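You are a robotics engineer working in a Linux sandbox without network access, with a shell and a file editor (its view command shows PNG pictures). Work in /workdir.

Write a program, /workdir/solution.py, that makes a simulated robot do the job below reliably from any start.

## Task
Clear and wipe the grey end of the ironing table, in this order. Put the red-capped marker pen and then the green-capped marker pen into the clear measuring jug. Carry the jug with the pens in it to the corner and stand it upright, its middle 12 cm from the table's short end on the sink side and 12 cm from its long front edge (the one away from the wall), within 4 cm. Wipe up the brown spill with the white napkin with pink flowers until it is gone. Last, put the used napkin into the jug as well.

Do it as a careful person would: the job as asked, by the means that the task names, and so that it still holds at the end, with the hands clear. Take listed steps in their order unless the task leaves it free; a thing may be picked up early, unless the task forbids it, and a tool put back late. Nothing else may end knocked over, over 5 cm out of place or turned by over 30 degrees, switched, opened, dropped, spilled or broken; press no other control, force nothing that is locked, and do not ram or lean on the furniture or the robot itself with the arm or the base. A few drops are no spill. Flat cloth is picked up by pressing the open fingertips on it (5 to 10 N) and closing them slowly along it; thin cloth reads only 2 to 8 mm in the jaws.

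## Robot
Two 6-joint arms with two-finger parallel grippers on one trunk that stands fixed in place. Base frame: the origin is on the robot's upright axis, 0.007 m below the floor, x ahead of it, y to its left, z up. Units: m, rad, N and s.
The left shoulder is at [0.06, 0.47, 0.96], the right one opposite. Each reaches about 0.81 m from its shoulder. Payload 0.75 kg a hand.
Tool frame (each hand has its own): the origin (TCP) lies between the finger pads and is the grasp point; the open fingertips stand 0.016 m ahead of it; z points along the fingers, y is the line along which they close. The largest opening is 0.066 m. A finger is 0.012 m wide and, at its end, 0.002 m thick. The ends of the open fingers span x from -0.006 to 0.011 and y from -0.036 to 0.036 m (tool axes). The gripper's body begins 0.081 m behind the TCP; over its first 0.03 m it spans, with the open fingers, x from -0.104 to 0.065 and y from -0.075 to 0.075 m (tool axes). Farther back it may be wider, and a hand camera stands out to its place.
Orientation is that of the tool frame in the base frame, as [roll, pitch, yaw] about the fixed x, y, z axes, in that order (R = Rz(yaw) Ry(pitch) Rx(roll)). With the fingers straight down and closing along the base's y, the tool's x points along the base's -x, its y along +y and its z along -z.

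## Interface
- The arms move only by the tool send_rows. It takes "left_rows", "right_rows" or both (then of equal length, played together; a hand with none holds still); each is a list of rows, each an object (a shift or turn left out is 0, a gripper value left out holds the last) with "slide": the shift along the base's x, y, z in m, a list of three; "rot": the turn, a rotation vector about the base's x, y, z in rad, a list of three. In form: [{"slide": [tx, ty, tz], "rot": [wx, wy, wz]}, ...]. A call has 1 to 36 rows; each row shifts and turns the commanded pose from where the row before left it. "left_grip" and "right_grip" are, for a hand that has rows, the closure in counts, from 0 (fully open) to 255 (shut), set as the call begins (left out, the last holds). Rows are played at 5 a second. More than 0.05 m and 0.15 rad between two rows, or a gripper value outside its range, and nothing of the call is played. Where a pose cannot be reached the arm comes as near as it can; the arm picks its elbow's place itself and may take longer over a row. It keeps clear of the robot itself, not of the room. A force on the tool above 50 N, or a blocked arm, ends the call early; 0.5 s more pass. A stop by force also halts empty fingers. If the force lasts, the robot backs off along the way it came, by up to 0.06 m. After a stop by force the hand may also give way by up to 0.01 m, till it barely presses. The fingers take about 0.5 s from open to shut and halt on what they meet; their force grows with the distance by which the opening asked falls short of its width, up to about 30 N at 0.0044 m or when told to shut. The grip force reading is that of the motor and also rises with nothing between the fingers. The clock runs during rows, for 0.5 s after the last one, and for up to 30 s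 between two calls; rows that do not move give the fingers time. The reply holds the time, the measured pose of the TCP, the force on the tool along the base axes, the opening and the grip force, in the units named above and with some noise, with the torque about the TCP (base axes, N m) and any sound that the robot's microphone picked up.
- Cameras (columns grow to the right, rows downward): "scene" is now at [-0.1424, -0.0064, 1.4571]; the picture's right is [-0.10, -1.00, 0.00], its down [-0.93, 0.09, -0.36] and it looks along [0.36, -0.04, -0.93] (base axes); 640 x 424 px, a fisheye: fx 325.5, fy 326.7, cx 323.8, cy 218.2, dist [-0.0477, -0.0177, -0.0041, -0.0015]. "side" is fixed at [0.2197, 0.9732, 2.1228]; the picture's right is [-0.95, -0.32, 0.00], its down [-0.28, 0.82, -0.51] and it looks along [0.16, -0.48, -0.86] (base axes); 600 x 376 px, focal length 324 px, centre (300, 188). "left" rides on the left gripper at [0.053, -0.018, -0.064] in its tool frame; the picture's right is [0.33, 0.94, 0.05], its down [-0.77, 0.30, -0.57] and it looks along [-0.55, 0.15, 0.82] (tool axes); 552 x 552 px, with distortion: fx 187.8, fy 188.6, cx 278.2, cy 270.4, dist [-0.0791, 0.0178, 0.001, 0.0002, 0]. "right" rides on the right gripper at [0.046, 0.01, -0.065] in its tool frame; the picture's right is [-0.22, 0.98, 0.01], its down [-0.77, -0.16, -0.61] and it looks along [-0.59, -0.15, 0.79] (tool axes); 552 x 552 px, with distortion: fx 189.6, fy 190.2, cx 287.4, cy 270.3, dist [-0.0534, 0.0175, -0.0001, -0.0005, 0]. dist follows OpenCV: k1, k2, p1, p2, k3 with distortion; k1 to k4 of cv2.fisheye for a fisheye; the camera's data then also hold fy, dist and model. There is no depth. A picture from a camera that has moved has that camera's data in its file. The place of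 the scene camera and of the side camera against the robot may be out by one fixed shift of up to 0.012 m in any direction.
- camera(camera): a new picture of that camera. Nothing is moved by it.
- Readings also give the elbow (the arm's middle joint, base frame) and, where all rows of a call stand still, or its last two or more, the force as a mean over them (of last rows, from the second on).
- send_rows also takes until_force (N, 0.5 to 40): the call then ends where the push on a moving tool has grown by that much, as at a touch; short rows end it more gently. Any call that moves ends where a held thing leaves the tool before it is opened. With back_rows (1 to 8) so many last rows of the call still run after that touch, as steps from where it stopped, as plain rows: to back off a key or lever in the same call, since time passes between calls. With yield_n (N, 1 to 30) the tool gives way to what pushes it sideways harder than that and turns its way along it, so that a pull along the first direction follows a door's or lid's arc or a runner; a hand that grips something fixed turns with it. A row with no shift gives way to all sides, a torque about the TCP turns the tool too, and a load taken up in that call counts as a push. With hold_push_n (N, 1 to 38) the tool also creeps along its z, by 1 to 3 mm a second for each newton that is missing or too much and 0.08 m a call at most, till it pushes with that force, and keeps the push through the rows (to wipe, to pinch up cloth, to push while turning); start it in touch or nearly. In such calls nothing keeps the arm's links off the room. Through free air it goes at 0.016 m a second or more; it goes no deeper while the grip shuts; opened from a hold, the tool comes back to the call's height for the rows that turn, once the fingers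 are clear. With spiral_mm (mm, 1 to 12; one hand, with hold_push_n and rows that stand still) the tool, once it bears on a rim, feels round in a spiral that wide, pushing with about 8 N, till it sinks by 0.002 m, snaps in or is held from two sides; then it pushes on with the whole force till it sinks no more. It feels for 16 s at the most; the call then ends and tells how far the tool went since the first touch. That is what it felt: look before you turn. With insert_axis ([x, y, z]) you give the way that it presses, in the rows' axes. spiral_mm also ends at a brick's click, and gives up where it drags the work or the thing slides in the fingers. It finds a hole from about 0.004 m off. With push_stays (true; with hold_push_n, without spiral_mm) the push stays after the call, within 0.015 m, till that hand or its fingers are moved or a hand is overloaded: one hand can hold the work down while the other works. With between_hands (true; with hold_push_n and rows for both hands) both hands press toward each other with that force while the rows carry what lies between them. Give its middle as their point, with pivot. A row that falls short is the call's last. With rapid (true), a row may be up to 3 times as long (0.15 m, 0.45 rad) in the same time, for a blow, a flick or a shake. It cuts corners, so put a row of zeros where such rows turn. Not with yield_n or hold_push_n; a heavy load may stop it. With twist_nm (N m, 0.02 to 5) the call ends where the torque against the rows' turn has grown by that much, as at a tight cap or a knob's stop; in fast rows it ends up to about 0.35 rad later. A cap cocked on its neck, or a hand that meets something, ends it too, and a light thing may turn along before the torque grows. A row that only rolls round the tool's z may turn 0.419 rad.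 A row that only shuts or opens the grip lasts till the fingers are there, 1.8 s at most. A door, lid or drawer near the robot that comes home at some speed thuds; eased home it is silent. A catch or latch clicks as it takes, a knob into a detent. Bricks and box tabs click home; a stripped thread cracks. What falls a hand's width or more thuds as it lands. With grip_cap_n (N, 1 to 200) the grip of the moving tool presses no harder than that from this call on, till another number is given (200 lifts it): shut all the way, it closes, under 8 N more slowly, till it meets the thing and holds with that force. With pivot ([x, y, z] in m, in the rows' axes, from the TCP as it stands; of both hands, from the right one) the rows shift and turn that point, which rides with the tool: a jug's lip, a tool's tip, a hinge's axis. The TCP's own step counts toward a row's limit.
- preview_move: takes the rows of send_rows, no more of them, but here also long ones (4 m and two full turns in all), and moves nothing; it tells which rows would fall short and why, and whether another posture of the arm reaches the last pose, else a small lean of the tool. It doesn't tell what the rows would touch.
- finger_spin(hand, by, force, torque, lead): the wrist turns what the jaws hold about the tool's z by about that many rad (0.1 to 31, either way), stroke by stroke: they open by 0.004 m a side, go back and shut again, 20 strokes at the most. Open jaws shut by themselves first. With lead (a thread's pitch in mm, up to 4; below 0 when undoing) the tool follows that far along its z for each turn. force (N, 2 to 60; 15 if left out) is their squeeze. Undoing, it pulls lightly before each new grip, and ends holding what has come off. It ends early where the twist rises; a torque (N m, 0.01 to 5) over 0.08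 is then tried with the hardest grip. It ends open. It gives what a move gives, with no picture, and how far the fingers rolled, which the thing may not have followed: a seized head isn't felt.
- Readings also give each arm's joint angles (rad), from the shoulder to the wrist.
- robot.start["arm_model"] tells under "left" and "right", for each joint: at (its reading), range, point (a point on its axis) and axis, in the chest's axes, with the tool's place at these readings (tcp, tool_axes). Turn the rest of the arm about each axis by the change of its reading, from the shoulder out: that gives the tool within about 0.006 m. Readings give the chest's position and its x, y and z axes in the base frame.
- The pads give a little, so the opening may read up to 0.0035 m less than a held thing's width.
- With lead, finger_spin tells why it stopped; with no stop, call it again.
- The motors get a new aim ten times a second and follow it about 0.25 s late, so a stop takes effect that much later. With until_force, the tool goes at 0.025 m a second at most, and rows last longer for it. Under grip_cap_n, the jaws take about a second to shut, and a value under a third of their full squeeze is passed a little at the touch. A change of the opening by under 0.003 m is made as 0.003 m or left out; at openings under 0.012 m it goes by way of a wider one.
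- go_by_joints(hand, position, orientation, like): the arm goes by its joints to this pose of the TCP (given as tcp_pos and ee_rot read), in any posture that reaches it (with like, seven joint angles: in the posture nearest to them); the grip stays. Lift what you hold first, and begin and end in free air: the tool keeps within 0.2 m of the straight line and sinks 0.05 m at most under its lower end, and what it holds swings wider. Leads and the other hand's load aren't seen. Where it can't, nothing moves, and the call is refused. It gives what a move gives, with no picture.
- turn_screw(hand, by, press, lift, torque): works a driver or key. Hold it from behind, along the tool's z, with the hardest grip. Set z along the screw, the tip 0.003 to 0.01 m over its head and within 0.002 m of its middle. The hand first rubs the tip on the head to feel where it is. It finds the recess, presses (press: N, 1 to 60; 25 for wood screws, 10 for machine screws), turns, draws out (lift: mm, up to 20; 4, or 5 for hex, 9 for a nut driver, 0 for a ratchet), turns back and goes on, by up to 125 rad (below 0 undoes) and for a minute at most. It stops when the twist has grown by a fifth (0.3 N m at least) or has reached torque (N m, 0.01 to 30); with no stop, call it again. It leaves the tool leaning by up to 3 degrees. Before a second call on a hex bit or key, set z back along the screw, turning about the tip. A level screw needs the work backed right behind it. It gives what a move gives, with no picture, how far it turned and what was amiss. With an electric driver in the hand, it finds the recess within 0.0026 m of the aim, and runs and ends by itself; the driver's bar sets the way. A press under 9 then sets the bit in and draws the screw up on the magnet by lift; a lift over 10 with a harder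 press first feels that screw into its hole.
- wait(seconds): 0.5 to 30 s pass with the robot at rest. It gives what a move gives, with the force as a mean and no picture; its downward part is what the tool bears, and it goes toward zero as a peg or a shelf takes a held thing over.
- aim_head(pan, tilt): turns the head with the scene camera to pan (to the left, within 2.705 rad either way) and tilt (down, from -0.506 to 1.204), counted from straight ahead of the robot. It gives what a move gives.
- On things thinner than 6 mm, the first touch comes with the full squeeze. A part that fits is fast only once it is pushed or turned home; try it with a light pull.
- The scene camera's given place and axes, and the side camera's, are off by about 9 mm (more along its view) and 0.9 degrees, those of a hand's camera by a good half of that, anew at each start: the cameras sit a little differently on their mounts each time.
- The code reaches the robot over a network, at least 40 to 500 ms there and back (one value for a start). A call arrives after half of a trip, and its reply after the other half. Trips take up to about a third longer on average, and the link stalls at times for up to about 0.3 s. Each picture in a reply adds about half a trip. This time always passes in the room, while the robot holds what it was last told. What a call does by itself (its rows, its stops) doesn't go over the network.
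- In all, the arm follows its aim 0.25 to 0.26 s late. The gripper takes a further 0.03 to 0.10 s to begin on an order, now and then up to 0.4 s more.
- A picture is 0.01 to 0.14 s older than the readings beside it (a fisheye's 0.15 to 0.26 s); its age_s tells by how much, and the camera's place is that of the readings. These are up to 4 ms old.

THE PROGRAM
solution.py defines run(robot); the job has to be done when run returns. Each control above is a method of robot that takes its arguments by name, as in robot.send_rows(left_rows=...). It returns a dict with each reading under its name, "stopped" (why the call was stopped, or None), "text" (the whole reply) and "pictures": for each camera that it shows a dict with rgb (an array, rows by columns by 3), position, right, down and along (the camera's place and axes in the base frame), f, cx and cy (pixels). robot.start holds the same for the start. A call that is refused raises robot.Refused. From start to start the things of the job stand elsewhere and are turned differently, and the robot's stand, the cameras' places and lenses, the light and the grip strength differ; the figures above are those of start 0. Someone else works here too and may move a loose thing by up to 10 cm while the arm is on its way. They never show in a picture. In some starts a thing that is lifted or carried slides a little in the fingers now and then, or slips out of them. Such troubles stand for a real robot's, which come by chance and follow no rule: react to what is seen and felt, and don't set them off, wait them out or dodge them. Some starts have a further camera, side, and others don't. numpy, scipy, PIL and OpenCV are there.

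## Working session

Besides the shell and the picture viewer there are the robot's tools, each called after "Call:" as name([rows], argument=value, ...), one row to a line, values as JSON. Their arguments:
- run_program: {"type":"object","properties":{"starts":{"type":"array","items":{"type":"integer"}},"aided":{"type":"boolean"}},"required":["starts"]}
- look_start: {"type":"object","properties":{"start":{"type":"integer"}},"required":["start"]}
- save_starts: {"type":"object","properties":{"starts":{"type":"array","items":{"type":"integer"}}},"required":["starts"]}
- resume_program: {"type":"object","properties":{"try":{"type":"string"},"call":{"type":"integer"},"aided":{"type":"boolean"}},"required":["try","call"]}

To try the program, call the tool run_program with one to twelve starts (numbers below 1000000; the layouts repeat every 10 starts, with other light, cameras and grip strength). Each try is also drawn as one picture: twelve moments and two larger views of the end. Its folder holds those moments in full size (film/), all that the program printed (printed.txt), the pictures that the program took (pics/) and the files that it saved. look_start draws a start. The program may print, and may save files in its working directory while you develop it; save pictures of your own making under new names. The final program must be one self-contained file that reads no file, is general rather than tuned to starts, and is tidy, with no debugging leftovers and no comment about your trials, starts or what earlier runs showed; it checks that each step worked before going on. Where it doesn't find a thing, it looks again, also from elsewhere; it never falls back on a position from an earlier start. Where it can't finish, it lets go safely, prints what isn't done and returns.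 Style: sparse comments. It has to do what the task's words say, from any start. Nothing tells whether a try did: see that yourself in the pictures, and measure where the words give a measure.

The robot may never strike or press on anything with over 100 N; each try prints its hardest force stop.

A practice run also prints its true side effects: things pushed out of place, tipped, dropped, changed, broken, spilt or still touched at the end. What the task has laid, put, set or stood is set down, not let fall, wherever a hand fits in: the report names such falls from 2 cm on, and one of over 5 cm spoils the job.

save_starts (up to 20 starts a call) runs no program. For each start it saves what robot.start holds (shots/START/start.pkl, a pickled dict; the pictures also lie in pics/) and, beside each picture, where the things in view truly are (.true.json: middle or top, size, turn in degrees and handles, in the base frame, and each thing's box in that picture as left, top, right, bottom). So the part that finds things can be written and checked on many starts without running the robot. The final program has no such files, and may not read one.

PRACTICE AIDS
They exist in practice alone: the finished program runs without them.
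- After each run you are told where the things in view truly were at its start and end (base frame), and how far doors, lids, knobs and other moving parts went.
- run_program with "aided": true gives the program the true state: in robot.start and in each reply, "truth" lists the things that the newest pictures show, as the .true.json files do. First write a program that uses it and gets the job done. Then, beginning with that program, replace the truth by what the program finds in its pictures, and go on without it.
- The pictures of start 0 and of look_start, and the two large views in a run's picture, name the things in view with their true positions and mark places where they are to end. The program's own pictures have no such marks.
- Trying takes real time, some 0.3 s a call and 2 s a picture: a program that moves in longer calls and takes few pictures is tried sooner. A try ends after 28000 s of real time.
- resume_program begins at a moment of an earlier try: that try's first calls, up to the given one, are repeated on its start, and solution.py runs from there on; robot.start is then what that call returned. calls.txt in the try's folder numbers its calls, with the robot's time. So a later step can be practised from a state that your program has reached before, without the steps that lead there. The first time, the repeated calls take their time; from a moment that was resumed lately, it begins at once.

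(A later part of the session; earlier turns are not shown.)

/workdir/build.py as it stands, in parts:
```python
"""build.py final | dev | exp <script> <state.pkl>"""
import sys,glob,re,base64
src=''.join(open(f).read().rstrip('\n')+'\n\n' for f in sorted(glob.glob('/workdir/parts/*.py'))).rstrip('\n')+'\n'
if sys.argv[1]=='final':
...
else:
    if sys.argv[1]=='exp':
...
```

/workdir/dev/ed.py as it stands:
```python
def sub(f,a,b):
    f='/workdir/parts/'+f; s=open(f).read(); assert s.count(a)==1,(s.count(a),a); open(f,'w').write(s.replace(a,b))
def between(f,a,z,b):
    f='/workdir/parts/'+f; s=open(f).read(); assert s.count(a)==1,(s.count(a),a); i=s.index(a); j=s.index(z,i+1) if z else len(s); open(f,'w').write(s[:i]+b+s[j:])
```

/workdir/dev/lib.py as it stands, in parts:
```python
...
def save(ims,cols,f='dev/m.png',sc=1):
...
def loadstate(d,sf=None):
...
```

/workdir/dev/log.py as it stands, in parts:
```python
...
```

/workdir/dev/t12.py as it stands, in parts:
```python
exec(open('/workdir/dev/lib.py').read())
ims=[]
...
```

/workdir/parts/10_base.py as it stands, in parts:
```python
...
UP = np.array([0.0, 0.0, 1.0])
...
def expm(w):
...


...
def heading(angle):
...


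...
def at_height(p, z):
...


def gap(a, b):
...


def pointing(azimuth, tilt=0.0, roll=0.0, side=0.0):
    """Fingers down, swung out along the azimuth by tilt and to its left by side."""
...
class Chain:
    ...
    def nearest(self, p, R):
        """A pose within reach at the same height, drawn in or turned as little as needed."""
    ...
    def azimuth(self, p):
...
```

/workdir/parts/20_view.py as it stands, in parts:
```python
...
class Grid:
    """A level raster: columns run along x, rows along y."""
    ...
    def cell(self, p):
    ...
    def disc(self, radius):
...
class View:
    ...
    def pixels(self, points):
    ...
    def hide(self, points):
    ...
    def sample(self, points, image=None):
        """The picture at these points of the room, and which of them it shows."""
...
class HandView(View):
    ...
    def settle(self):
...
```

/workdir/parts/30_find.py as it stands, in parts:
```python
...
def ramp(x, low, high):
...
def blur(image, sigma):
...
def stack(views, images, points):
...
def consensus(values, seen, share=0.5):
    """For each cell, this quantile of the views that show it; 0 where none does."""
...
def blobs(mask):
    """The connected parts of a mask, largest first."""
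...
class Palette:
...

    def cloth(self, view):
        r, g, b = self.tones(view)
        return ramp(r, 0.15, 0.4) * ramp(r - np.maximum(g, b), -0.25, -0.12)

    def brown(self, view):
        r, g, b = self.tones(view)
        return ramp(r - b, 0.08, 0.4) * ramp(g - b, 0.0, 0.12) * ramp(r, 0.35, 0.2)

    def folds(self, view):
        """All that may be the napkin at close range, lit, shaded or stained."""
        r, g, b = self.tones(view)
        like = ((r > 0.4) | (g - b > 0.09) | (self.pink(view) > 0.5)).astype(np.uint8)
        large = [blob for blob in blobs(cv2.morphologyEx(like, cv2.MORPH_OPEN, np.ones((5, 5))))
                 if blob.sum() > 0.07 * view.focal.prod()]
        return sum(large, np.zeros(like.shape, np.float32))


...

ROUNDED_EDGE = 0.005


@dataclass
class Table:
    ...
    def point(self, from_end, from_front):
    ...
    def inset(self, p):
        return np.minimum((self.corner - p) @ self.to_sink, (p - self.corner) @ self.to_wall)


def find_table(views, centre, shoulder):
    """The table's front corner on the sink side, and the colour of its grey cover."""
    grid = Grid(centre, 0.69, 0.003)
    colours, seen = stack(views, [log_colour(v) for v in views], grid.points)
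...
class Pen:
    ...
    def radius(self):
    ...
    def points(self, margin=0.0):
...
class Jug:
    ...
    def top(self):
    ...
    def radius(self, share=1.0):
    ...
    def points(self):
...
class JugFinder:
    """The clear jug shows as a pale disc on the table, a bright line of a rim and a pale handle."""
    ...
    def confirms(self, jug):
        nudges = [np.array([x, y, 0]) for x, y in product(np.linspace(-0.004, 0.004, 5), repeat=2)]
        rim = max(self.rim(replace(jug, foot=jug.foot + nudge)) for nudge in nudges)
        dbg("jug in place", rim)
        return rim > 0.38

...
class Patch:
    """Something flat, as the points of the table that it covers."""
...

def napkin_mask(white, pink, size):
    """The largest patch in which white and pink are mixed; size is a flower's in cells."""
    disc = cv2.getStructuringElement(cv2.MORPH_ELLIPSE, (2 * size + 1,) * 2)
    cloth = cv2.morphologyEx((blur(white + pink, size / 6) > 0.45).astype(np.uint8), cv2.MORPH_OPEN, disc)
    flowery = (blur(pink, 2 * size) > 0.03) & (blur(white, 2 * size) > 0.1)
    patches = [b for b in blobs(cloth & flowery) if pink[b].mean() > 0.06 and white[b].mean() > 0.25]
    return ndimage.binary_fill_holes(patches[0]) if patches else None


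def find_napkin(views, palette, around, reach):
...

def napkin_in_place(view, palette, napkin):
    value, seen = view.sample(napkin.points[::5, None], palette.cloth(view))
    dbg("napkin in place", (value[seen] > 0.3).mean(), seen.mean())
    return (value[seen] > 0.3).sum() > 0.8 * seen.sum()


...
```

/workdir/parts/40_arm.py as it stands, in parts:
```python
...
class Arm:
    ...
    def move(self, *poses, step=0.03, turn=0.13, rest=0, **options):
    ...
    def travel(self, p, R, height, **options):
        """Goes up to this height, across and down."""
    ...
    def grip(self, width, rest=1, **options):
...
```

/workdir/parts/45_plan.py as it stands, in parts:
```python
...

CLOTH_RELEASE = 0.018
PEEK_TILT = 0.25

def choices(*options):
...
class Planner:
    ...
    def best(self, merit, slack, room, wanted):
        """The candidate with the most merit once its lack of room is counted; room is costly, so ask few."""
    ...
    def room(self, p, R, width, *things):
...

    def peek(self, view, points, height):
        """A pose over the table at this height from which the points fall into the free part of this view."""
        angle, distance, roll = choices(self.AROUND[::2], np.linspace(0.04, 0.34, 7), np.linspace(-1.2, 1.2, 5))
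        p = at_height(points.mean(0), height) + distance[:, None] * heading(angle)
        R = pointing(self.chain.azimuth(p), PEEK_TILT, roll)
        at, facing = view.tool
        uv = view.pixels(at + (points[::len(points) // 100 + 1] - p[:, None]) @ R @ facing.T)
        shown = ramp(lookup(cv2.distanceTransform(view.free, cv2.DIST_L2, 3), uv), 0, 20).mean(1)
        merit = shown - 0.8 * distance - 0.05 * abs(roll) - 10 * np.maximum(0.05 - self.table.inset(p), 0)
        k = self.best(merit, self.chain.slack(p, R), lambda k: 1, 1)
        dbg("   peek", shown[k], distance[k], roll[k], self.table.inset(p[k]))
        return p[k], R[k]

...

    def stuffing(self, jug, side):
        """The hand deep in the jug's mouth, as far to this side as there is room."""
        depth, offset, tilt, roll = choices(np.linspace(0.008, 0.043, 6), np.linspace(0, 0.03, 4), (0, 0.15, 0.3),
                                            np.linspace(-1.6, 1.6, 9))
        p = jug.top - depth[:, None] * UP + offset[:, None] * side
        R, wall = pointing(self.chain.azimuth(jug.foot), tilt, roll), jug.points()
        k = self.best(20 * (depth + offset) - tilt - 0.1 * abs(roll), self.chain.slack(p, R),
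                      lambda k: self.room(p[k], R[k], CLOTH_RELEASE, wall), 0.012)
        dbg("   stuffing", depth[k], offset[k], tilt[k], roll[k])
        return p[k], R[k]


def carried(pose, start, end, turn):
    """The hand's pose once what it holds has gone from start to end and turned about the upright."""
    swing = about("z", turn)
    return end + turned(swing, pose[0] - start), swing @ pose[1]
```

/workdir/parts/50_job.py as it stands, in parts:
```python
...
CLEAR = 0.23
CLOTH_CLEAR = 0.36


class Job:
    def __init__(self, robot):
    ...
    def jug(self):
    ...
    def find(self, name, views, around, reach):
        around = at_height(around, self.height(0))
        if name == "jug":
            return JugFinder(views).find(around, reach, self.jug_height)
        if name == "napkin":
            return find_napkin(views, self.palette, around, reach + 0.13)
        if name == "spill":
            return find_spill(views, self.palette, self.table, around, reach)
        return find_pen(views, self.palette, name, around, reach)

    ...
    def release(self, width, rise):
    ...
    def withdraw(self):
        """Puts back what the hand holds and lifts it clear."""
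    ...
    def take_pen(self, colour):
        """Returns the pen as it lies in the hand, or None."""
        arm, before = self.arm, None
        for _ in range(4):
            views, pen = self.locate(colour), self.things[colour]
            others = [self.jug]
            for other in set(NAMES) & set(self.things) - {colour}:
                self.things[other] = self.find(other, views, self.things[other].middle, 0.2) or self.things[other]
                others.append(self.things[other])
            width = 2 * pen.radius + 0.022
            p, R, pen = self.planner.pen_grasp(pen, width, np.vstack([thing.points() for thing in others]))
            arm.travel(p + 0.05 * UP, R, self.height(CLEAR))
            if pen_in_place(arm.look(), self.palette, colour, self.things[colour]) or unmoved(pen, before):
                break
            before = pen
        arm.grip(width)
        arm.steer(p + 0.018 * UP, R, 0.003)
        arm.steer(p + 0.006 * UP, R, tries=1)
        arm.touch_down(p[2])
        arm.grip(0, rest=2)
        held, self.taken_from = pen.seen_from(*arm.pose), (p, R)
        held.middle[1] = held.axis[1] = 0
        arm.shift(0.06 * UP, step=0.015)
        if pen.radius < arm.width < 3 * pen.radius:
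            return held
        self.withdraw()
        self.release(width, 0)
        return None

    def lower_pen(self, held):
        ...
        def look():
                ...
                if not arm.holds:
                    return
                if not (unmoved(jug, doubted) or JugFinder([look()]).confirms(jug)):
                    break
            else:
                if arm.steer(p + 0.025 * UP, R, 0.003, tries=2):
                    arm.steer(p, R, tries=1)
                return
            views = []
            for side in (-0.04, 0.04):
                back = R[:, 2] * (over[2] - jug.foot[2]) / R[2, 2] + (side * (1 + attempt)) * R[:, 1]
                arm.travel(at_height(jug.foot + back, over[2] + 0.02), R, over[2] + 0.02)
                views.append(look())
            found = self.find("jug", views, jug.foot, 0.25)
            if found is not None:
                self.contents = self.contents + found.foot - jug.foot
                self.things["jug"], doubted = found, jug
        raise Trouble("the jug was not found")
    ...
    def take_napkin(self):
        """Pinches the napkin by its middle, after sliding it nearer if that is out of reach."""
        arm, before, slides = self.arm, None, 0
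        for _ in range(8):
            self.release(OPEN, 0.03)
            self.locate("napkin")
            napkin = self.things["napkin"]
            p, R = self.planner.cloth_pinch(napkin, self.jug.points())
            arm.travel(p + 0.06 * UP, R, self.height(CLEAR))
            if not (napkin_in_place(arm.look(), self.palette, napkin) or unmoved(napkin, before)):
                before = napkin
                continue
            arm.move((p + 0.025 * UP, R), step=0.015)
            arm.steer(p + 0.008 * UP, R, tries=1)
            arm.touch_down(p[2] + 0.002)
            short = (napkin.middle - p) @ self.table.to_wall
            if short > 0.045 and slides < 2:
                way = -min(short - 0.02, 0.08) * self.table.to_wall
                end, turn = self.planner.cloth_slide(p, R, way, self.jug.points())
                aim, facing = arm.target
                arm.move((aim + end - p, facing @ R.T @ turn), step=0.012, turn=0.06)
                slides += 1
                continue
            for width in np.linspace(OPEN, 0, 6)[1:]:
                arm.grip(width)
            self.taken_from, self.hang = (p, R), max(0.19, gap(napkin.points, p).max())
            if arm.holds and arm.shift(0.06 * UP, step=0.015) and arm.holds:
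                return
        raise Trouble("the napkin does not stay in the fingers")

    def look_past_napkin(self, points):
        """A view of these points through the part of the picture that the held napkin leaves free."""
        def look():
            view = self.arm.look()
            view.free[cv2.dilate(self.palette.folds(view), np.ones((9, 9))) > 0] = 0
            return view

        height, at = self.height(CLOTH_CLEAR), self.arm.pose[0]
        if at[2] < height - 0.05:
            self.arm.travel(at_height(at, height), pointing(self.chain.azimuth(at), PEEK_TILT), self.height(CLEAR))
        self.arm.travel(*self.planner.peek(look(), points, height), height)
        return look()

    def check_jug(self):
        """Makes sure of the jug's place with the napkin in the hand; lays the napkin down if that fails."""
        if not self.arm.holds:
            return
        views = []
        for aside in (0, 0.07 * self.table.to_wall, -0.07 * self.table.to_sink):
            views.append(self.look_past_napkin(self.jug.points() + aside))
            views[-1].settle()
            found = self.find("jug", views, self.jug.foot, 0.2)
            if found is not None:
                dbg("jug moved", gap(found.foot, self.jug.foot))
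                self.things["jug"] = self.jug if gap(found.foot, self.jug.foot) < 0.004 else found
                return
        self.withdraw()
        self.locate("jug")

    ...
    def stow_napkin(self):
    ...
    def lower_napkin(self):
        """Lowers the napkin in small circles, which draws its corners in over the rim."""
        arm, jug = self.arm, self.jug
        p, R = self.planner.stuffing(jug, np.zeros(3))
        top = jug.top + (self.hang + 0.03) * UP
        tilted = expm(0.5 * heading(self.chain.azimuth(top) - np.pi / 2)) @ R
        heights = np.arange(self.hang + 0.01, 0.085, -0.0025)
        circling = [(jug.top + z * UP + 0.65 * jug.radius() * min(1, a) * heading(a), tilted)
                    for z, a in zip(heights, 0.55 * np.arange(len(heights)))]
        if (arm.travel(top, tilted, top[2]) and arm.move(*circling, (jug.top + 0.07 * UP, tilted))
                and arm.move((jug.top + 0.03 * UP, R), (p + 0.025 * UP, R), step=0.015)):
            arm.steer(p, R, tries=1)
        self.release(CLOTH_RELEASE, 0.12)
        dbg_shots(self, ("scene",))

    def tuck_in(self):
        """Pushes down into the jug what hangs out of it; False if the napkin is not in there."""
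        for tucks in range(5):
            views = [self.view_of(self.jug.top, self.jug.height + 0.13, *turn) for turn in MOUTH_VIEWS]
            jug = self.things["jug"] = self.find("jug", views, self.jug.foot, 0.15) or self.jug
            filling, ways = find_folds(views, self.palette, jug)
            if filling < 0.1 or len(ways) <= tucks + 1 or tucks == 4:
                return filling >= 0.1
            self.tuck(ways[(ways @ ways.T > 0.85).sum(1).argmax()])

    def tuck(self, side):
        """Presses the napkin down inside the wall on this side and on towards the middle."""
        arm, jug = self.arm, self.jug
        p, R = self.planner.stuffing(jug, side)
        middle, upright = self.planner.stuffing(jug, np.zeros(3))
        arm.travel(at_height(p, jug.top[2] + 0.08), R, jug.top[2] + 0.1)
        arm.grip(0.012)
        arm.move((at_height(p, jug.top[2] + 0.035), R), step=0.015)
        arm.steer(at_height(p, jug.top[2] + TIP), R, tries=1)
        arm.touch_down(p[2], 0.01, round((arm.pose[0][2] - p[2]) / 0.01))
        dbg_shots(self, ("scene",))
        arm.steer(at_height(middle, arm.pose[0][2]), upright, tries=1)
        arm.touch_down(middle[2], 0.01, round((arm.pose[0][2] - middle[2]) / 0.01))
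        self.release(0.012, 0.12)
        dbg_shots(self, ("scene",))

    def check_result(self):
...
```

View /workdir/dev/m.png

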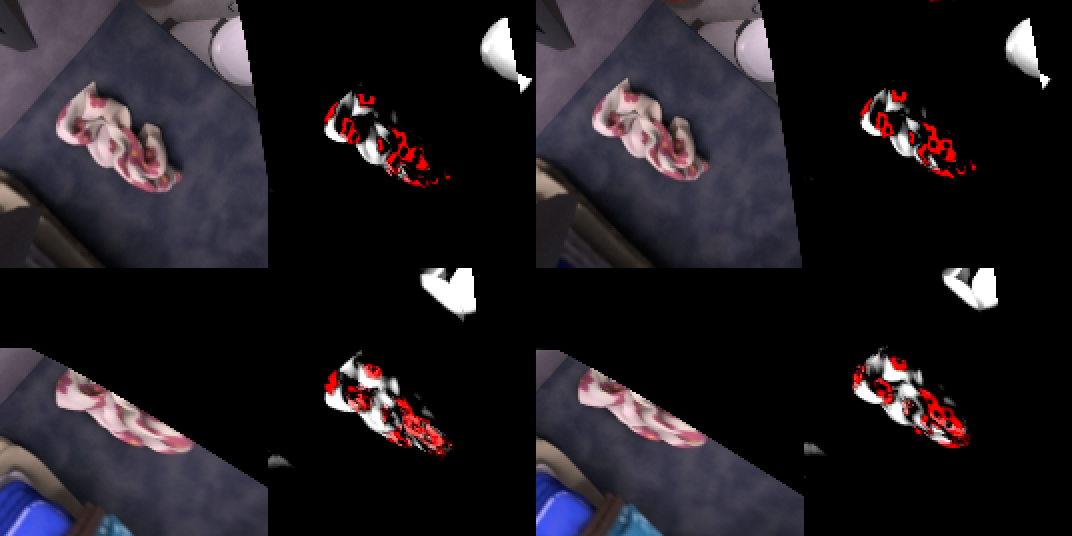

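```bash
cd /workdir && cat > /tmp/e.py <<'E'
exec(open('/workdir/dev/ed.py').read())
F='30_find.py'
between(F,"    def cloth(self, view):","    def brown",'''    def cloth(self, view):
        """All that may be the napkin, lit, shaded or stained."""
        r, g, b = self.tones(view)
        return ((r > 0.4) | (g - b > 0.09) | (self.pink(view) > 0.5)).astype(np.float32)

''')
between(F,"    def folds(self","        return sum(large",'''    def folds(self, view):
        """The patches of cloth that are large enough to be the napkin at close range."""
        like = cv2.morphologyEx(self.cloth(view), cv2.MORPH_OPEN, np.ones((5, 5)))
        large = [blob for blob in blobs(like) if blob.sum() > 0.07 * view.focal.prod()]
''')
sub(F,"np.zeros(like.shape, np.float32))","0 * like)")
between(F,"def napkin_mask","def napkin_in_place",'''def find_napkin(views, palette, table, around, reach):
    """The largest patch in which white and pink are mixed; in a heap, shaded folds count as well."""
    grid = Grid(around + 0.003 * UP, reach, 0.003)
    tones, seen = stack(views, [np.dstack([palette.white(v), palette.pink(v), palette.cloth(v)]) for v in views],
                        grid.points)
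    flat = consensus(tones[..., 0] + tones[..., 1], seen).clip(0, 1)
    heap = np.maximum(flat, consensus(tones[..., 2], seen)) * (table.inset(grid.points) > 0)
    pink = np.minimum(flat, (tones[..., 1] * seen).sum(0) / np.maximum(seen.sum(0), 1))
    white = flat - pink
    for cloth, whiteness in ((flat, 0.25), (heap, 0.08)):
        whole = cv2.morphologyEx((blur(cloth, 0.8) > 0.45).astype(np.uint8), cv2.MORPH_OPEN, grid.disc(0.015))
        for patch in blobs(whole & (blur(pink, 10) > 0.03) & (blur(white, 10) > 0.4 * whiteness)):
            if pink[patch].mean() > 0.06 and white[patch].mean() > whiteness and patch.sum() * grid.step**2 > 0.005:
                dbg("napkin", whiteness, pink[patch].mean(), white[patch].mean(), patch.sum() * grid.step**2)
                return Patch(grid.points[ndimage.binary_fill_holes(patch)])
    return None


''')
J='50_job.py'
sub(J,"find_napkin(views, self.palette, around","find_napkin(views, self.palette, self.table, around")
between(J,"            views[-1].settle()","        self.withdraw()\n        self.locate",'''            found = self.jug if JugFinder(views).confirms(self.jug) else self.find("jug", views, self.jug.foot, 0.2)
            if found is not None:
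                self.things["jug"] = found
                return
''')
P='45_plan.py'
sub(P,"def peek(self, view, points, height):","def peek(self, view, points, height, others):")
sub(P,"A pose over the table at","A pose over the bare table at")
sub(P,"        merit = shown - 0.8 * distance - 0.05 * abs(roll) - 10 * np.maximum(0.05 - self.table.inset(p), 0)\n",
'''        bare = np.minimum(self.table.inset(p), cKDTree(np.vstack([self.clutter, others])[:, :2]).query(p[:, :2])[0])
        merit = shown - 0.8 * distance - 0.1 * abs(roll) - 10 * np.maximum(0.05 - bare, 0)
''')
sub(J,"peek(look(), points, height), height)","peek(look(), points, height, self.jug.points()), height)")
E
python /tmp/e.py; cat > dev/t14.py <<'E'
exec(open('/workdir/dev/lib.py').read())
import re
def dbg(*a):
    if a[0]=='jug': print('q%.2f off %.0f'%(a[1].max(),1e3*gap(a[2].foot,ref.foot)),end='; ')
    else: print(*[round(float(x),3) if isinstance(x,(float,np.floating)) else x[:3] for x in a],end=' ')
for s in range(10):
    d=f'013_start{s}'; txt=open(f'runs/{d}/dbg.txt').read(); k0=int(re.search(r'\[(\d+)\] STEP wiping',txt)[1])
    J=loadstate(d,f'runs/{d}/state{k0}.pkl'); ref=J.things['jug']; print('\n',s,end=' ')
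    tb=J.table
    find_napkin([J.V[k] for k in sorted(J.V)[:12]],J.palette,tb,tb.point(.28,.25),.55)
    ks=[k for k in sorted(J.V) if k>k0]; nap=find_napkin([J.V[k] for k in ks[:2]],J.palette,tb,J.things['napkin'].middle,.33); napkin_in_place(J.V[ks[2]],J.palette,nap)
    for k in map(int,re.findall(r'\[(\d+)\] jug \[',txt)):
        v=J.V[k]
        if k>k0 and v.width<.02:
            v.free[cv2.dilate(J.palette.folds(v),np.ones((9,9)))>0]=0; JugFinder([v]).confirms(ref); JugFinder([v]).find(ref.foot,.2,ref.height)
    if s==3:
        for ks in [(202,204),(206,208,210,212,214)]: print(find_napkin([J.V[k] for k in ks],J.palette,tb,tb.point(.3,.25),.58).middle)
E
OMP_NUM_THREADS=1 python dev/t14.py
```

```text
 0 nap 0.25 0.128 0.726 0.046 nap 0.25 0.144 0.632 0.021 nap 0.97 0.985 jug 0.603 q0.59 off 1; jug 0.622 q0.69 off 1; 
 1 nap 0.25 0.159 0.763 0.055 nap 0.25 0.162 0.716 0.054 nap 0.969 0.538 jug 0.379 q0.41 off 0; jug 0.557 q0.61 off 1; 
 2 nap 0.25 0.198 0.722 0.07 nap 0.25 0.201 0.676 0.066 nap 0.927 0.712 jug 0.524 q0.49 off 2; jug 0.554 q0.17 off 159; 
 3 nap 0.25 0.194 0.747 0.072 nap 0.25 0.198 0.747 0.07 nap 0.965 0.703 jug 0.325 q0.30 off 3; jug 0.331 q0.20 off 65; jug 0.327 q0.18 off 47; jug 0.72 q0.65 off 2; nap 0.08 0.167 0.216 0.011 [0.631 0.874 0.823]
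nap 0.08 0.193 0.317 0.015 [0.649 0.88  0.823]

 4 nap 0.25 0.192 0.744 0.06 nap 0.25 0.185 0.689 0.057 nap 0.959 0.612 jug 0.51 q0.53 off 3; jug 0.598 q0.60 off 1; 
 5 nap 0.25 0.185 0.707 0.057 nap 0.25 0.182 0.671 0.053 nap 0.953 0.849 jug 0.487 q0.48 off 4; jug 0.587 q0.57 off 0; 
 6 nap 0.25 0.108 0.81 0.049 nap 0.25 0.142 0.743 0.049 nap 0.948 0.805 jug 0.478 q0.32 off 97; jug 0.665 q0.65 off 2; 
 7 nap 0.25 0.187 0.759 0.054 nap 0.25 0.19 0.741 0.053 nap 0.989 0.697 jug 0.695 q0.67 off 1; jug 0.41 q0.40 off 1; 
 8 nap 0.25 0.112 0.814 0.049 nap 0.25 0.128 0.756 0.049 nap 0.994 0.577 jug 0.54 q0.55 off 1; jug 0.663 q0.59 off 2; 
 9 nap 0.25 0.192 0.779 0.075 nap 0.25 0.194 0.776 0.072 nap 0.963 0.559 jug 0.508 q0.52 off 1; jug 0.616 q0.34 off 128; jug 0.529 q0.49 off 1; 
```

```bash
cd /workdir && cat runs/0{07,12,13}*/dbg.txt | grep 'jug in place' | awk '{printf "%.2f\n",$5}' | sort -n | head -22 | tr '\n' ' '; cat > dev/t12.py <<'E'
exec(open('/workdir/dev/lib.py').read())
ims=[]
for s,k0 in ((0,130),(6,123)):
    J=loadstate(f'013_start{s}'); P=J.palette
    views=[J.V[k] for k in sorted(J.V) if k>k0+1][:2]
    grid=Grid(at_height(J.things['napkin'].middle,J.table.corner[2]+.003),.25,.003)
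    tones, seen = stack(views, [np.dstack([P.white(v), P.pink(v), P.cloth(v)]) for v in views],grid.points)
    flat = consensus(tones[..., 0] + tones[..., 1], seen).clip(0, 1)
    heap = np.maximum(flat, consensus(tones[..., 2], seen)) * (J.table.inset(grid.points) > 0)
    pk = np.minimum(flat, (tones[...,1] * seen).sum(0) / np.maximum(seen.sum(0), 1))
    ims+=[v.sample(grid.points)[0] for v in views]+[np.dstack([flat,flat-pk,flat-pk])*255,np.dstack([heap,blur(pk,10)>.03,blur(flat-pk,10)>.1])*255]
save(ims,4,sc=1.6)
E
OMP_NUM_THREADS=1 python dev/t12.py
```

```text
0.04 0.06 0.12 0.17 0.38 0.41 0.41 0.41 0.43 0.45 0.47 0.47 0.48 0.49 0.51 0.51 0.53 0.53 0.53 0.54 0.55 0.55 
```

View /workdir/dev/m.png

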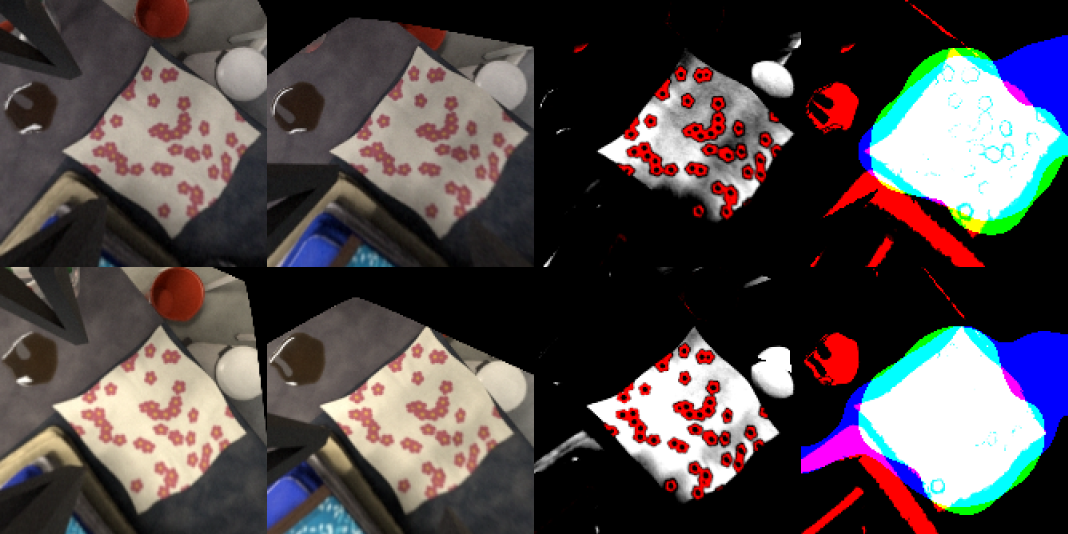

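```bash
cd /workdir && cat > /tmp/e.py <<'E'
exec(open('/workdir/dev/ed.py').read())
F='30_find.py'
between(F,"def find_napkin","def napkin_in_place",'''def find_napkin(views, palette, table, around, reach):
    """The largest patch of cloth on the table in which pale and pink are mixed."""
    def tones(view):
        pale = ramp(np.ptp(palette.tones(view), axis=0), 0.42, 0.3) * (1 - palette.pink(view))
        return np.dstack([palette.cloth(view), palette.cloth(view) * pale, palette.pink(view)])

    grid = Grid(around + 0.003 * UP, reach, 0.003)
    values, seen = stack(views, [tones(v) for v in views], grid.points)
    cloth = (blur(consensus(values[..., 0], seen), 0.8) > 0.45) & (table.inset(grid.points) > 0)
    pale, pink = (cloth * (values[..., k] * seen).sum(0) / np.maximum(seen.sum(0), 1) for k in (1, 2))
    whole = cv2.morphologyEx(cloth.astype(np.uint8), cv2.MORPH_OPEN, grid.disc(0.015))
    for patch in blobs(whole & (blur(pink, 10) > 0.025) & (blur(pale, 10) > 0.2)):
        dbg("napkin", pink[patch].mean(), pale[patch].mean(), patch.sum() * grid.step**2)
        if pink[patch].mean() > 0.06 and pale[patch].mean() > 0.35 and patch.sum() * grid.step**2 > 0.005:
            return Patch(grid.points[ndimage.binary_fill_holes(patch)])
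    return None


''')
sub(F,"return rim > 0.38","return rim > 0.29")
J='50_job.py'
between(J,"        views = []\n        for aside in","        self.withdraw()\n        self.locate",'''        views, jug = [], self.jug
        for aside in (0, 0, 0.07 * self.table.to_wall, -0.07 * self.table.to_sink):
            views.append(self.look_past_napkin(jug.points() + aside))
            if JugFinder(views[-1:]).confirms(jug):
                self.things["jug"] = jug
                return
            views[-1].settle()
            jug = self.find("jug", views, self.jug.foot, 0.2) or jug
''')
E
python /tmp/e.py; cat > dev/t14.py <<'E'
exec(open('/workdir/dev/lib.py').read())
import re
def dbg(*a): print(*[round(float(x),3) for x in a[1:]],end='; ')
for s in range(10):
    d=f'013_start{s}'; txt=open(f'runs/{d}/dbg.txt').read(); k0=int(re.search(r'\[(\d+)\] STEP wiping',txt)[1])
    J=loadstate(d,f'runs/{d}/state{k0}.pkl'); ref=J.things['jug']; print('\n',s,end=' ')
    tb=J.table; V=[J.V[k] for k in sorted(J.V)[:12]]
    n=find_napkin(V,J.palette,tb,tb.point(.28,.25),.55)
    ks=[k for k in sorted(J.V) if k>k0]; nap=find_napkin([J.V[k] for k in ks[:2]],J.palette,tb,J.things['napkin'].middle,.33); napkin_in_place(J.V[ks[2]],J.palette,nap); print(round(gap(n.middle,nap.middle),3),end=' without: ')
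    for v in V: v.hide(n.middle+(n.points-n.middle)*1.1)
    print(find_napkin(V,J.palette,tb,tb.point(.3,.25),.58) is None,end='')
    if s==3:
        for ks in [(202,204),(206,208,210,212,214)]: print(find_napkin([J.V[k] for k in ks],J.palette,tb,tb.point(.3,.25),.58).middle)
E
OMP_NUM_THREADS=1 python dev/t14.py
```

```text
 0 0.151 0.786 0.061; 0.179 0.765 0.06; 0.934 0.861; 0.005 without: 0.331 0.527 0.018; False
 1 0.167 0.785 0.064; 0.184 0.777 0.063; 0.962 0.527; 0.001 without: 0.149 0.489 0.021; False
 2 0.203 0.756 0.076; 0.216 0.748 0.075; 0.917 0.698; 0.001 without: 0.059 0.328 0.01; 0.03 0.358 0.004; True
 3 0.195 0.764 0.079; 0.206 0.762 0.078; 0.948 0.704; 0.001 without: 0.005 0.28 0.01; 0.101 0.602 0.003; 0.148 0.0 0.0; True0.23 0.691 0.014; [0.643 0.879 0.823]
0.212 0.7 0.014; [0.646 0.878 0.823]

 4 0.194 0.766 0.065; 0.203 0.762 0.063; 0.945 0.608; 0.003 without: 0.06 0.413 0.018; False
 5 0.185 0.772 0.063; 0.202 0.762 0.061; 0.934 0.836; 0.003 without: 0.169 0.531 0.021; False
 6 0.134 0.804 0.06; 0.169 0.782 0.06; 0.922 0.796; 0.004 without: 0.15 0.513 0.02; False
 7 0.196 0.74 0.063; 0.208 0.748 0.062; 0.973 0.692; 0.002 without: 0.015 0.453 0.003; 0.001 0.336 0.002; True
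 8 0.138 0.775 0.063; 0.165 0.772 0.063; 0.973 0.584; 0.001 without: 0.308 0.565 0.024; False
 9 0.198 0.758 0.08; 0.209 0.757 0.078; 0.944 0.555; 0.002 without: 0.044 0.329 0.007; 0.098 0.284 0.004; 0.247 0.615 0.001; True
```

```bash
cd /workdir && cat > dev/t12.py <<'E'
exec(open('/workdir/dev/lib.py').read())
ims=[]
def dbg(*a): pass
for s in (0,1,5,8):
    J=loadstate(f'013_start{s}'); P=J.palette; tb=J.table; V=[J.V[k] for k in sorted(J.V)[:12]]
    n=find_napkin(V,J.palette,tb,tb.point(.28,.25),.55)
    for v in V: v.hide(n.middle+(n.points-n.middle)*1.1)
    f=find_napkin(V,J.palette,tb,tb.point(.3,.25),.58); print((tb.corner-f.middle)@tb.to_sink,(f.middle-tb.corner)@tb.to_wall,gap(f.middle,J.chain.shoulder))
    g=Grid(tb.point(.3,.25),.58,.003); im=consensus(*stack(V,[v.rgb for v in V],g.points)); c=g.cell(f.points[::4]).round().astype(int); im[c[:,1],c[:,0]]=(0,255,0); ims.append(im)
save(ims,4,sc=.8)
E
OMP_NUM_THREADS=1 python dev/t12.py
```

```text
0.9878642326905244 0.13834505880802994 0.8256153475236128
0.8331448683069489 0.12671563594632282 0.6837184299262052
0.8402124838772311 0.14420320942424678 0.7390059030472254
0.9859332759941074 0.19838341326948838 0.8548759867991056
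```

View /workdir/dev/m.png

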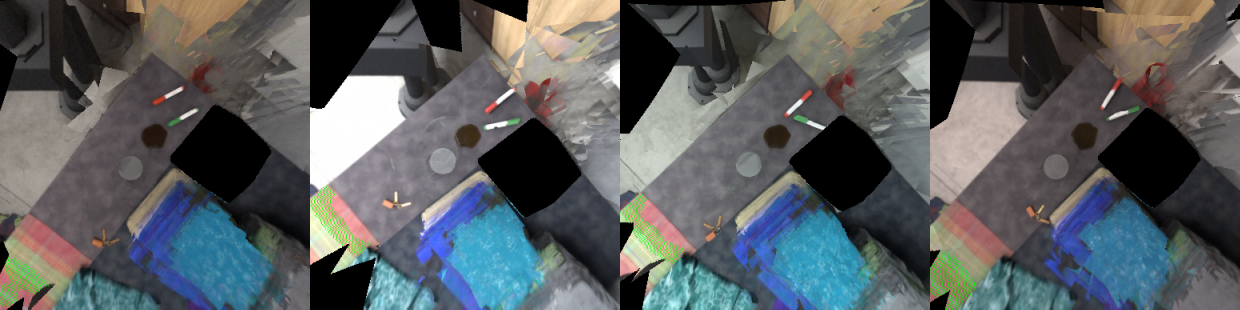

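```bash
cd /workdir && cat > /tmp/e.py <<'E'
exec(open('/workdir/dev/ed.py').read())
F='30_find.py'
sub(F,"ROUNDED_EDGE = 0.005\n","ROUNDED_EDGE = 0.005\nGREY_END = 0.68\n")
sub(F,'''(p - self.corner) @ self.to_wall)

''','''(p - self.corner) @ self.to_wall)

    def at_grey_end(self, p):
        return (self.inset(p) > 0) & ((self.corner - p) @ self.to_sink < GREY_END)

''')
sub(F,"> 0.45) & (table.inset(grid.points) > 0)","> 0.45) & table.at_grey_end(grid.points)")
sub(F,"pale[patch].mean() > 0.35","pale[patch].mean() > 0.45")
P='45_plan.py'
between(P,"    def stuffing","def carried",'''    def stuffing(self, jug, width, side=None):
        """The hand deep in the jug's mouth; given a side, with the fingertips as far over to it as there is room."""
        aside, side = ([0], heading(0.0)) if side is None else (np.linspace(0, 1, 4), side)
        depth, offset, lean, tilt, roll = choices(np.linspace(0.008, 0.043, 6), aside, aside, (0, 0.2),
                                                  np.linspace(-1.6, 1.6, 9))
        p = jug.top - depth[:, None] * UP + 0.03 * offset[:, None] * side
        R = expm(0.4 * lean[:, None] * np.cross(side, UP)) @ pointing(self.chain.azimuth(jug.foot), tilt, roll)
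        merit, wall = 20 * depth + 0.6 * offset - 0.1 * lean - tilt - 0.1 * abs(roll), jug.points()
        slack = np.minimum(self.chain.slack(p, R), self.chain.slack(p + 0.08 * UP, R))
        k = self.best(merit, slack, lambda k: self.room(p[k], R[k], width, wall), 0.01)
        dbg("   stuffing", depth[k], offset[k], lean[k], tilt[k], roll[k])
        return p[k], R[k]


''')
J='50_job.py'
between(J,"        p, R = self.planner.stuffing(jug, np.zeros(3))\n        top","                and arm.move((jug.top + 0.03",'''        p, R = self.planner.stuffing(jug, CLOTH_RELEASE)
        heights = np.arange(self.hang + 0.015, 0.075, -0.0025)
        angles = 0.55 * np.arange(len(heights))
        radii = 0.65 * jug.radius() * np.minimum(angles, angles[::-1]).clip(0, 1)
        tilts = np.interp(heights, (0.2, 0.38), (0.5, 1.3))[:, None] * heading(self.chain.azimuth(p) - np.pi / 2)
        circling = [self.chain.nearest(*pose) for pose in
                    zip(jug.top + heights[:, None] * UP + radii[:, None] * heading(angles), expm(tilts) @ R)]
        if (arm.travel(*circling[0], circling[0][0][2]) and arm.move(*circling)
''')
between(J,"        p, R = self.planner.stuffing(jug, side)","        arm.move((at_height(p, jug.top[2] + 0.035)",'''        p, R = self.planner.stuffing(jug, TUCK_WIDTH, side)
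        middle, upright = self.planner.stuffing(jug, TUCK_WIDTH)
        arm.travel(at_height(p, jug.top[2] + 0.08), R, jug.top[2] + 0.1)
        arm.grip(TUCK_WIDTH)
''')
sub(J,"self.release(0.012, 0.12)","self.release(TUCK_WIDTH, 0.12)")
sub(P,"CLOTH_RELEASE = 0.018\n","")
sub(J,"CLOTH_CLEAR = 0.36\n","CLOTH_CLEAR = 0.36\nCLOTH_RELEASE = 0.018\nTUCK_WIDTH = 0.006\n")
sub(J,"""            self.taken_from, self.hang = (p, R), max(0.19, gap(napkin.points, p).max())
""","""            crumpled = gap(napkin.points, napkin.middle).mean() < 0.075
            self.taken_from, self.hang = (p, R), max(0.3 if crumpled else 0.19, gap(napkin.points, p).max())
""")
sub(J,"for tucks in range(5):","for tucks in range(4):")
sub(J,"tucks == 4","tucks == 3")
E
python /tmp/e.py; cat > dev/t14.py <<'E'
exec(open('/workdir/dev/lib.py').read())
def dbg(*a):
    if 'stuff' in a[0]: print(*[round(float(x),3) for x in a[1:]],end='; ')
for s in (0,4,6,3):
    J=loadstate(f'013_start{s}'); jug=J.things['jug']; t=time.time()
    J.planner.stuffing(jug,.018)
    for a in range(4): J.planner.stuffing(jug,.006,heading(J.chain.azimuth(jug.foot)+a*1.57))
    print(round(time.time()-t,1))
E
OMP_NUM_THREADS=1 python dev/t14.py; ls runs/013_start3/*.pkl runs/013_start4/*.pkl | tr '\n' ' '
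```

```text
0.029 0.0 0.0 0.0 0.0; 0.022 1.0 0.333 0.0 0.0; 0.043 0.667 1.0 0.0 1.2; 0.043 0.667 1.0 0.0 0.0; 0.043 0.667 1.0 0.0 -0.8; 0.2
0.043 0.0 0.0 0.0 0.0; 0.029 1.0 0.333 0.0 0.0; 0.036 1.0 1.0 0.0 0.4; 0.043 0.667 0.667 0.0 0.0; 0.036 1.0 1.0 0.0 0.0; 0.1
0.029 0.0 0.0 0.0 0.0; 0.022 1.0 0.333 0.0 0.0; 0.043 0.667 1.0 0.0 1.2; 0.036 0.667 0.667 0.0 0.0; 0.043 0.667 1.0 0.0 -1.2; 0.3
0.043 0.0 0.0 0.0 0.0; 0.043 1.0 0.0 0.0 0.4; 0.043 1.0 0.667 0.0 1.2; 0.043 1.0 0.333 0.0 0.0; 0.043 1.0 0.667 0.0 -1.2; 0.0
runs/013_start3/log.pkl runs/013_start3/state120.pkl runs/013_start3/state142.pkl runs/013_start3/state165.pkl runs/013_start3/state191.pkl runs/013_start3/state26.pkl runs/013_start3/state55.pkl runs/013_start3/state84.pkl runs/013_start4/log.pkl runs/013_start4/state103.pkl runs/013_start4/state138.pkl runs/013_start4/state159.pkl runs/013_start4/state181.pkl runs/013_start4/state184.pkl runs/013_start4/state193.pkl runs/013_start4/state26.pkl runs/013_start4/state284.pkl runs/013_start4/state290.pkl runs/013_start4/state73.pkl 
```

```bash
cd /workdir && cat > dev/e4.py <<'E'
def experiment(job):
    job.stow_napkin(); job.check_result(); job.withdraw()
E
python build.py exp dev/e4.py runs/013_start3/state191.pkl
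```

```text
(no output)
```

Call:
resume_program(try="013_start3", call=191, aided=true)

```text
start 3: the program ran to its end; ended at 433 s after 74 calls; force stops 0; side effects: none; picture: runs/014_start3/film.png
truly, at the start (base frame, m): marker pen middle [0.5, 0.582, 0.837], turned 99.0 degrees; measuring jug middle [0.274, 0.881, 0.908], turned -171.0 degrees; marker pen middle [0.525, 0.664, 0.837], turned -49.0 degrees; grey table corner top [0.347, 0.719, 0.827], turned -50.0 degrees; flowered napkin middle [0.672, 0.864, 0.828], its own corners [[0.453, 0.872, 0.828], [0.648, 0.661, 0.828], [0.869, 0.853, 0.828], [0.675, 1.064, 0.828]], 100% lying open; lint roller middle [0.554, -0.629, 0.941], turned -30.0 degrees
truly, at the end (base frame, m): marker pen middle [0.407, 0.609, 0.891], turned -155.0 degrees; measuring jug middle [0.394, 0.582, 0.908], turned -142.0 degrees; marker pen middle [0.4, 0.586, 0.894], turned -26.0 degrees; grey table corner top [0.347, 0.719, 0.827], turned -50.0 degrees; flowered napkin middle [0.405, 0.584, 0.92], its own corners [[0.339, 0.59, 1.013], [0.399, 0.573, 0.9], [0.454, 0.62, 0.96], [0.426, 0.568, 0.871]], 13% lying open; lint roller middle [0.554, -0.629, 0.941], turned -30.0 degrees; folded teal batik headscarf middle [0.52, 1.12, 0.949], its own corners [[0.351, 1.123, 0.95], [0.356, 1.119, 0.952], [0.36, 1.121, 0.954], [0.363, 1.128, 0.955]], 27% lying open; folded brown cloth middle [0.513, 1.126, 0.942], its own corners [[0.329, 1.125, 0.943], [0.335, 1.121, 0.945], [0.338, 1.124, 0.947], [0.341, 1.132, 0.948]], 26% lying open; folded blue jersey middle [0.476, 1.134, 0.917]
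```

```bash
cd /workdir && python dev/log.py 014_start3 0 999; cat > dev/ends.py <<'E'
"""ends.py runs... : last scene picture cropped at the jug + last close hand view of the jug"""
exec(open('/workdir/dev/lib.py').read())
ims=[]
for r in sys.argv[1:]:
    J=loadstate(r); S=[J.S[k] for k in sorted(J.S)]; c=S[-1].pixels(J.things['jug'].top).astype(int)
    for s in (S[-5:] if len(sys.argv)==2 else S[-1:]): ims.append(cv2.resize(s.rgb[max(0,c[1]-55):c[1]+65,c[0]-75:c[0]+45],(552,552),interpolation=cv2.INTER_CUBIC))
    cv2.putText(ims[-1],r.split('start')[-1],(5,50),0,1.8,(255,255,0),3); ims.append(J.V[sorted(J.V)[-2]].rgb)
save(ims,6,sc=.4)
E
OMP_NUM_THREADS=1 python dev/ends.py 014_start3
```

```text
[8] napkin 0.230 0.689 0.013; cloth pinch 0.007 0.704 0.0 0.7 0.001; [10] napkin in place 0.985 0.898; [17] touch -1.976 8.705; [19] !! w0.039 stopped in row 1 (left hand): the held thing left the tool; the commanded pose is now the measured one ['stopp; [21] !! w0.013 stopped in row 1 (left hand): the held thing left the tool; the commanded pose is now the measured one ['stopp; [22] shut 0.008; [25] peek 0.211 0.14 -0.6 0.09; [27] jug in place 0.254; jug q0.28 (0.428 0.600 2.3) r0.10; [28] peek 0.090 0.14 -0.6 0.138; [30] jug in place 0.434; stuffing 0.043 0.0 0.0 0.0 0.0; [46] jug q0.62 (0.412 0.603 3.8) r0.69; folds 0.529 [38 39]; stuffing 0.043 1.0 0.666 0.0 0.0; stuffing 0.043 0.0 0.0 0.0 0.0; [51] touch 50.185 21.709; [57] touch 8.908 20.432; [67] jug q0.58 (0.412 0.603 3.8) r0.65; folds 0.536 []; [71] jug q0.63 (0.412 0.604 3.8) r0.70; [73] drops 0 hidden 0.0
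```

View /workdir/dev/m.png

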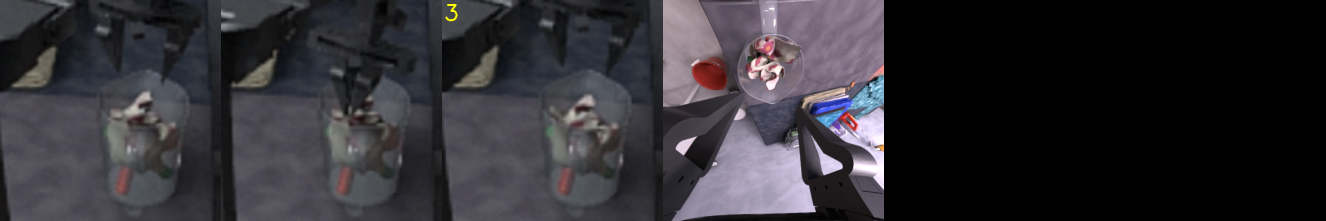

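```bash
cd /workdir && grep -E '^\[(3[5-9]|4[7-9]|5[0-9])\]' runs/014_start3/dbg.txt | grep -v NAP | cut -c1-130; grep -E '^\[(20[0-9]|21[0-2])\]' runs/013_start4/dbg.txt | grep -v NAP | cut -c1-130
```

```text
[35]     8 [ 0.    -0.001 -0.092]  t 390.8 [0.4132, 0.5907, 0.9879] F [4.0, 1.3, 6.7] w 0.0068 8.8  
[36]     5 [-0.004 -0.    -0.046]  t 392.4 [0.4095, 0.5901, 0.9431] F [3.6, 0.4, 8.1] w 0.007 9.5  
[37]     3 [0. 0. 0.] {'left_grip': 185} t 393.9 [0.4084, 0.5901, 0.9421] F [4.3, 0.3, 6.5] w 0.018 0.1  
[38]     9 [-0.    -0.001  0.12 ]  t 396.3 [0.4083, 0.5907, 1.0444] F [-1.6, 0.0, -9.2] w 0.018 0.2  
[39]     1 [0. 0. 0.] {'left_grip': 0} t 397.5 [0.408, 0.5909, 1.0459] F [3.3, 1.5, -4.7] w 0.0658 0.1  
[47]     6 [-0.032  0.049 -0.044]  t 405.1 [0.3819, 0.5856, 1.0844] F [4.0, 0.0, 8.1] w 0.0658 0.1  
[48]     1 [0. 0. 0.] {'left_grip': 232} t 406.3 [0.3822, 0.5856, 1.0835] F [0.8, 0.2, 4.2] w 0.0055 0.0  
[49]     4 [ 0.    -0.    -0.045]  t 407.7 [0.3825, 0.5854, 1.0408] F [4.0, 2.4, 8.1] w 0.0055 0.1  
[50]     5 [-0.003 -0.001 -0.039]  t 409.3 [0.3806, 0.5844, 1.0019] F [3.8, 1.2, 8.0] w 0.0055 0.1  
[51]     1 [ 0.    0.   -0.01]  t 410.1 [0.3801, 0.585, 0.9927] F [3.8, 1.6, 7.1] w 0.0055 0.0  
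[51] touch 50.1857 21.7093
[53]     4 [ 0.029  0.005 -0.001]  t 411.6 [0.4098, 0.5889, 0.9797] F [16.9, 4.6, 3.0] w 0.0055 0.1  
[54]     1 [-0.    0.   -0.01]  t 412.4 [0.4098, 0.5888, 0.9737] F [12.9, 4.1, 3.6] w 0.0055 0.1  
[55]     1 [-0.    0.   -0.01]  t 413.1 [0.4086, 0.5889, 0.9659] F [10.1, 2.7, 5.5] w 0.0055 0.0  
[56]     1 [-0.    0.   -0.01]  t 413.9 [0.4087, 0.5888, 0.9592] F [5.0, 1.7, 6.4] w 0.0055 0.1  
[57]     1 [-0.    0.   -0.01]  t 414.7 [0.4088, 0.5892, 0.9509] F [2.9, 0.6, 7.1] w 0.0055 0.0  
[57] touch 8.9086 20.4322
[58]     3 [0. 0. 0.] {'left_grip': 232} t 415.9 [0.4087, 0.5891, 0.9505] F [2.7, 1.9, 7.0] w 0.0055 0.0  
[59]     9 [-0.    -0.001  0.12 ]  t 418.3 [0.4094, 0.5891, 1.0546] F [-3.1, -1.8, -9.2] w 0.0055 0.1  
[200]     6 [-0.03   0.047 -0.048]  t 357.6 [0.3716, 0.6434, 0.988] F [9.1, 4.5, 3.7] w 0.0661 0.0  
[201]     1 [0. 0. 0.] {'left_grip': 209} t 358.8 [0.3713, 0.6433, 0.9869] F [10.1, 5.0, 4.1] w 0.0122 0.1  
[202]     3 [ 0.     0.    -0.045]  t 360.0 [0.3703, 0.6435, 0.9509] F [1.8, -0.1, 5.3] w 0.0122 0.1  
[203]     4 [-0.002  0.    -0.031]  t 361.4 [0.3686, 0.6433, 0.9194] F [2.0, 0.5, 6.2] w 0.0122 0.0  
[204]     1 [ 0.    0.   -0.01]  t 362.2 [0.369, 0.6439, 0.9095] F [2.4, 1.6, 6.7] w 0.0122 0.1  
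[205]     1 [ 0.    0.   -0.01]  t 363.0 [0.3697, 0.6441, 0.9008] F [1.2, 1.7, 6.2] w 0.0122 0.1  
[206]     1 [ 0.    0.   -0.01]  t 363.8 [0.369, 0.644, 0.8901] F [2.1, -0.4, 5.6] w 0.0122 0.1  
[208]     3 [0.015 0.013 0.   ]  t 365.2 [0.3822, 0.6535, 0.8849] F [-10.4, -6.9, -0.6] w 0.0122 0.0  
[209]     1 [ 0.    0.   -0.01]  t 366.0 [0.3848, 0.6552, 0.8793] F [2.9, 0.1, 6.5] w 0.0122 0.0  
[210]     1 [ 0.    0.   -0.01]  t 366.9 [0.3846, 0.6554, 0.8694] F [2.7, 0.3, 8.3] w 0.0122 0.0  
[211]     3 [0. 0. 0.] {'left_grip': 209} t 368.1 [0.3844, 0.6556, 0.8687] F [0.1, -0.2, 6.9] w 0.0122 0.1  
[212]     9 [-0.001 -0.001  0.12 ]  t 370.5 [0.3816, 0.6534, 0.9722] F [-0.6, 0.8, -8.8] w 0.0122 0.1  
```

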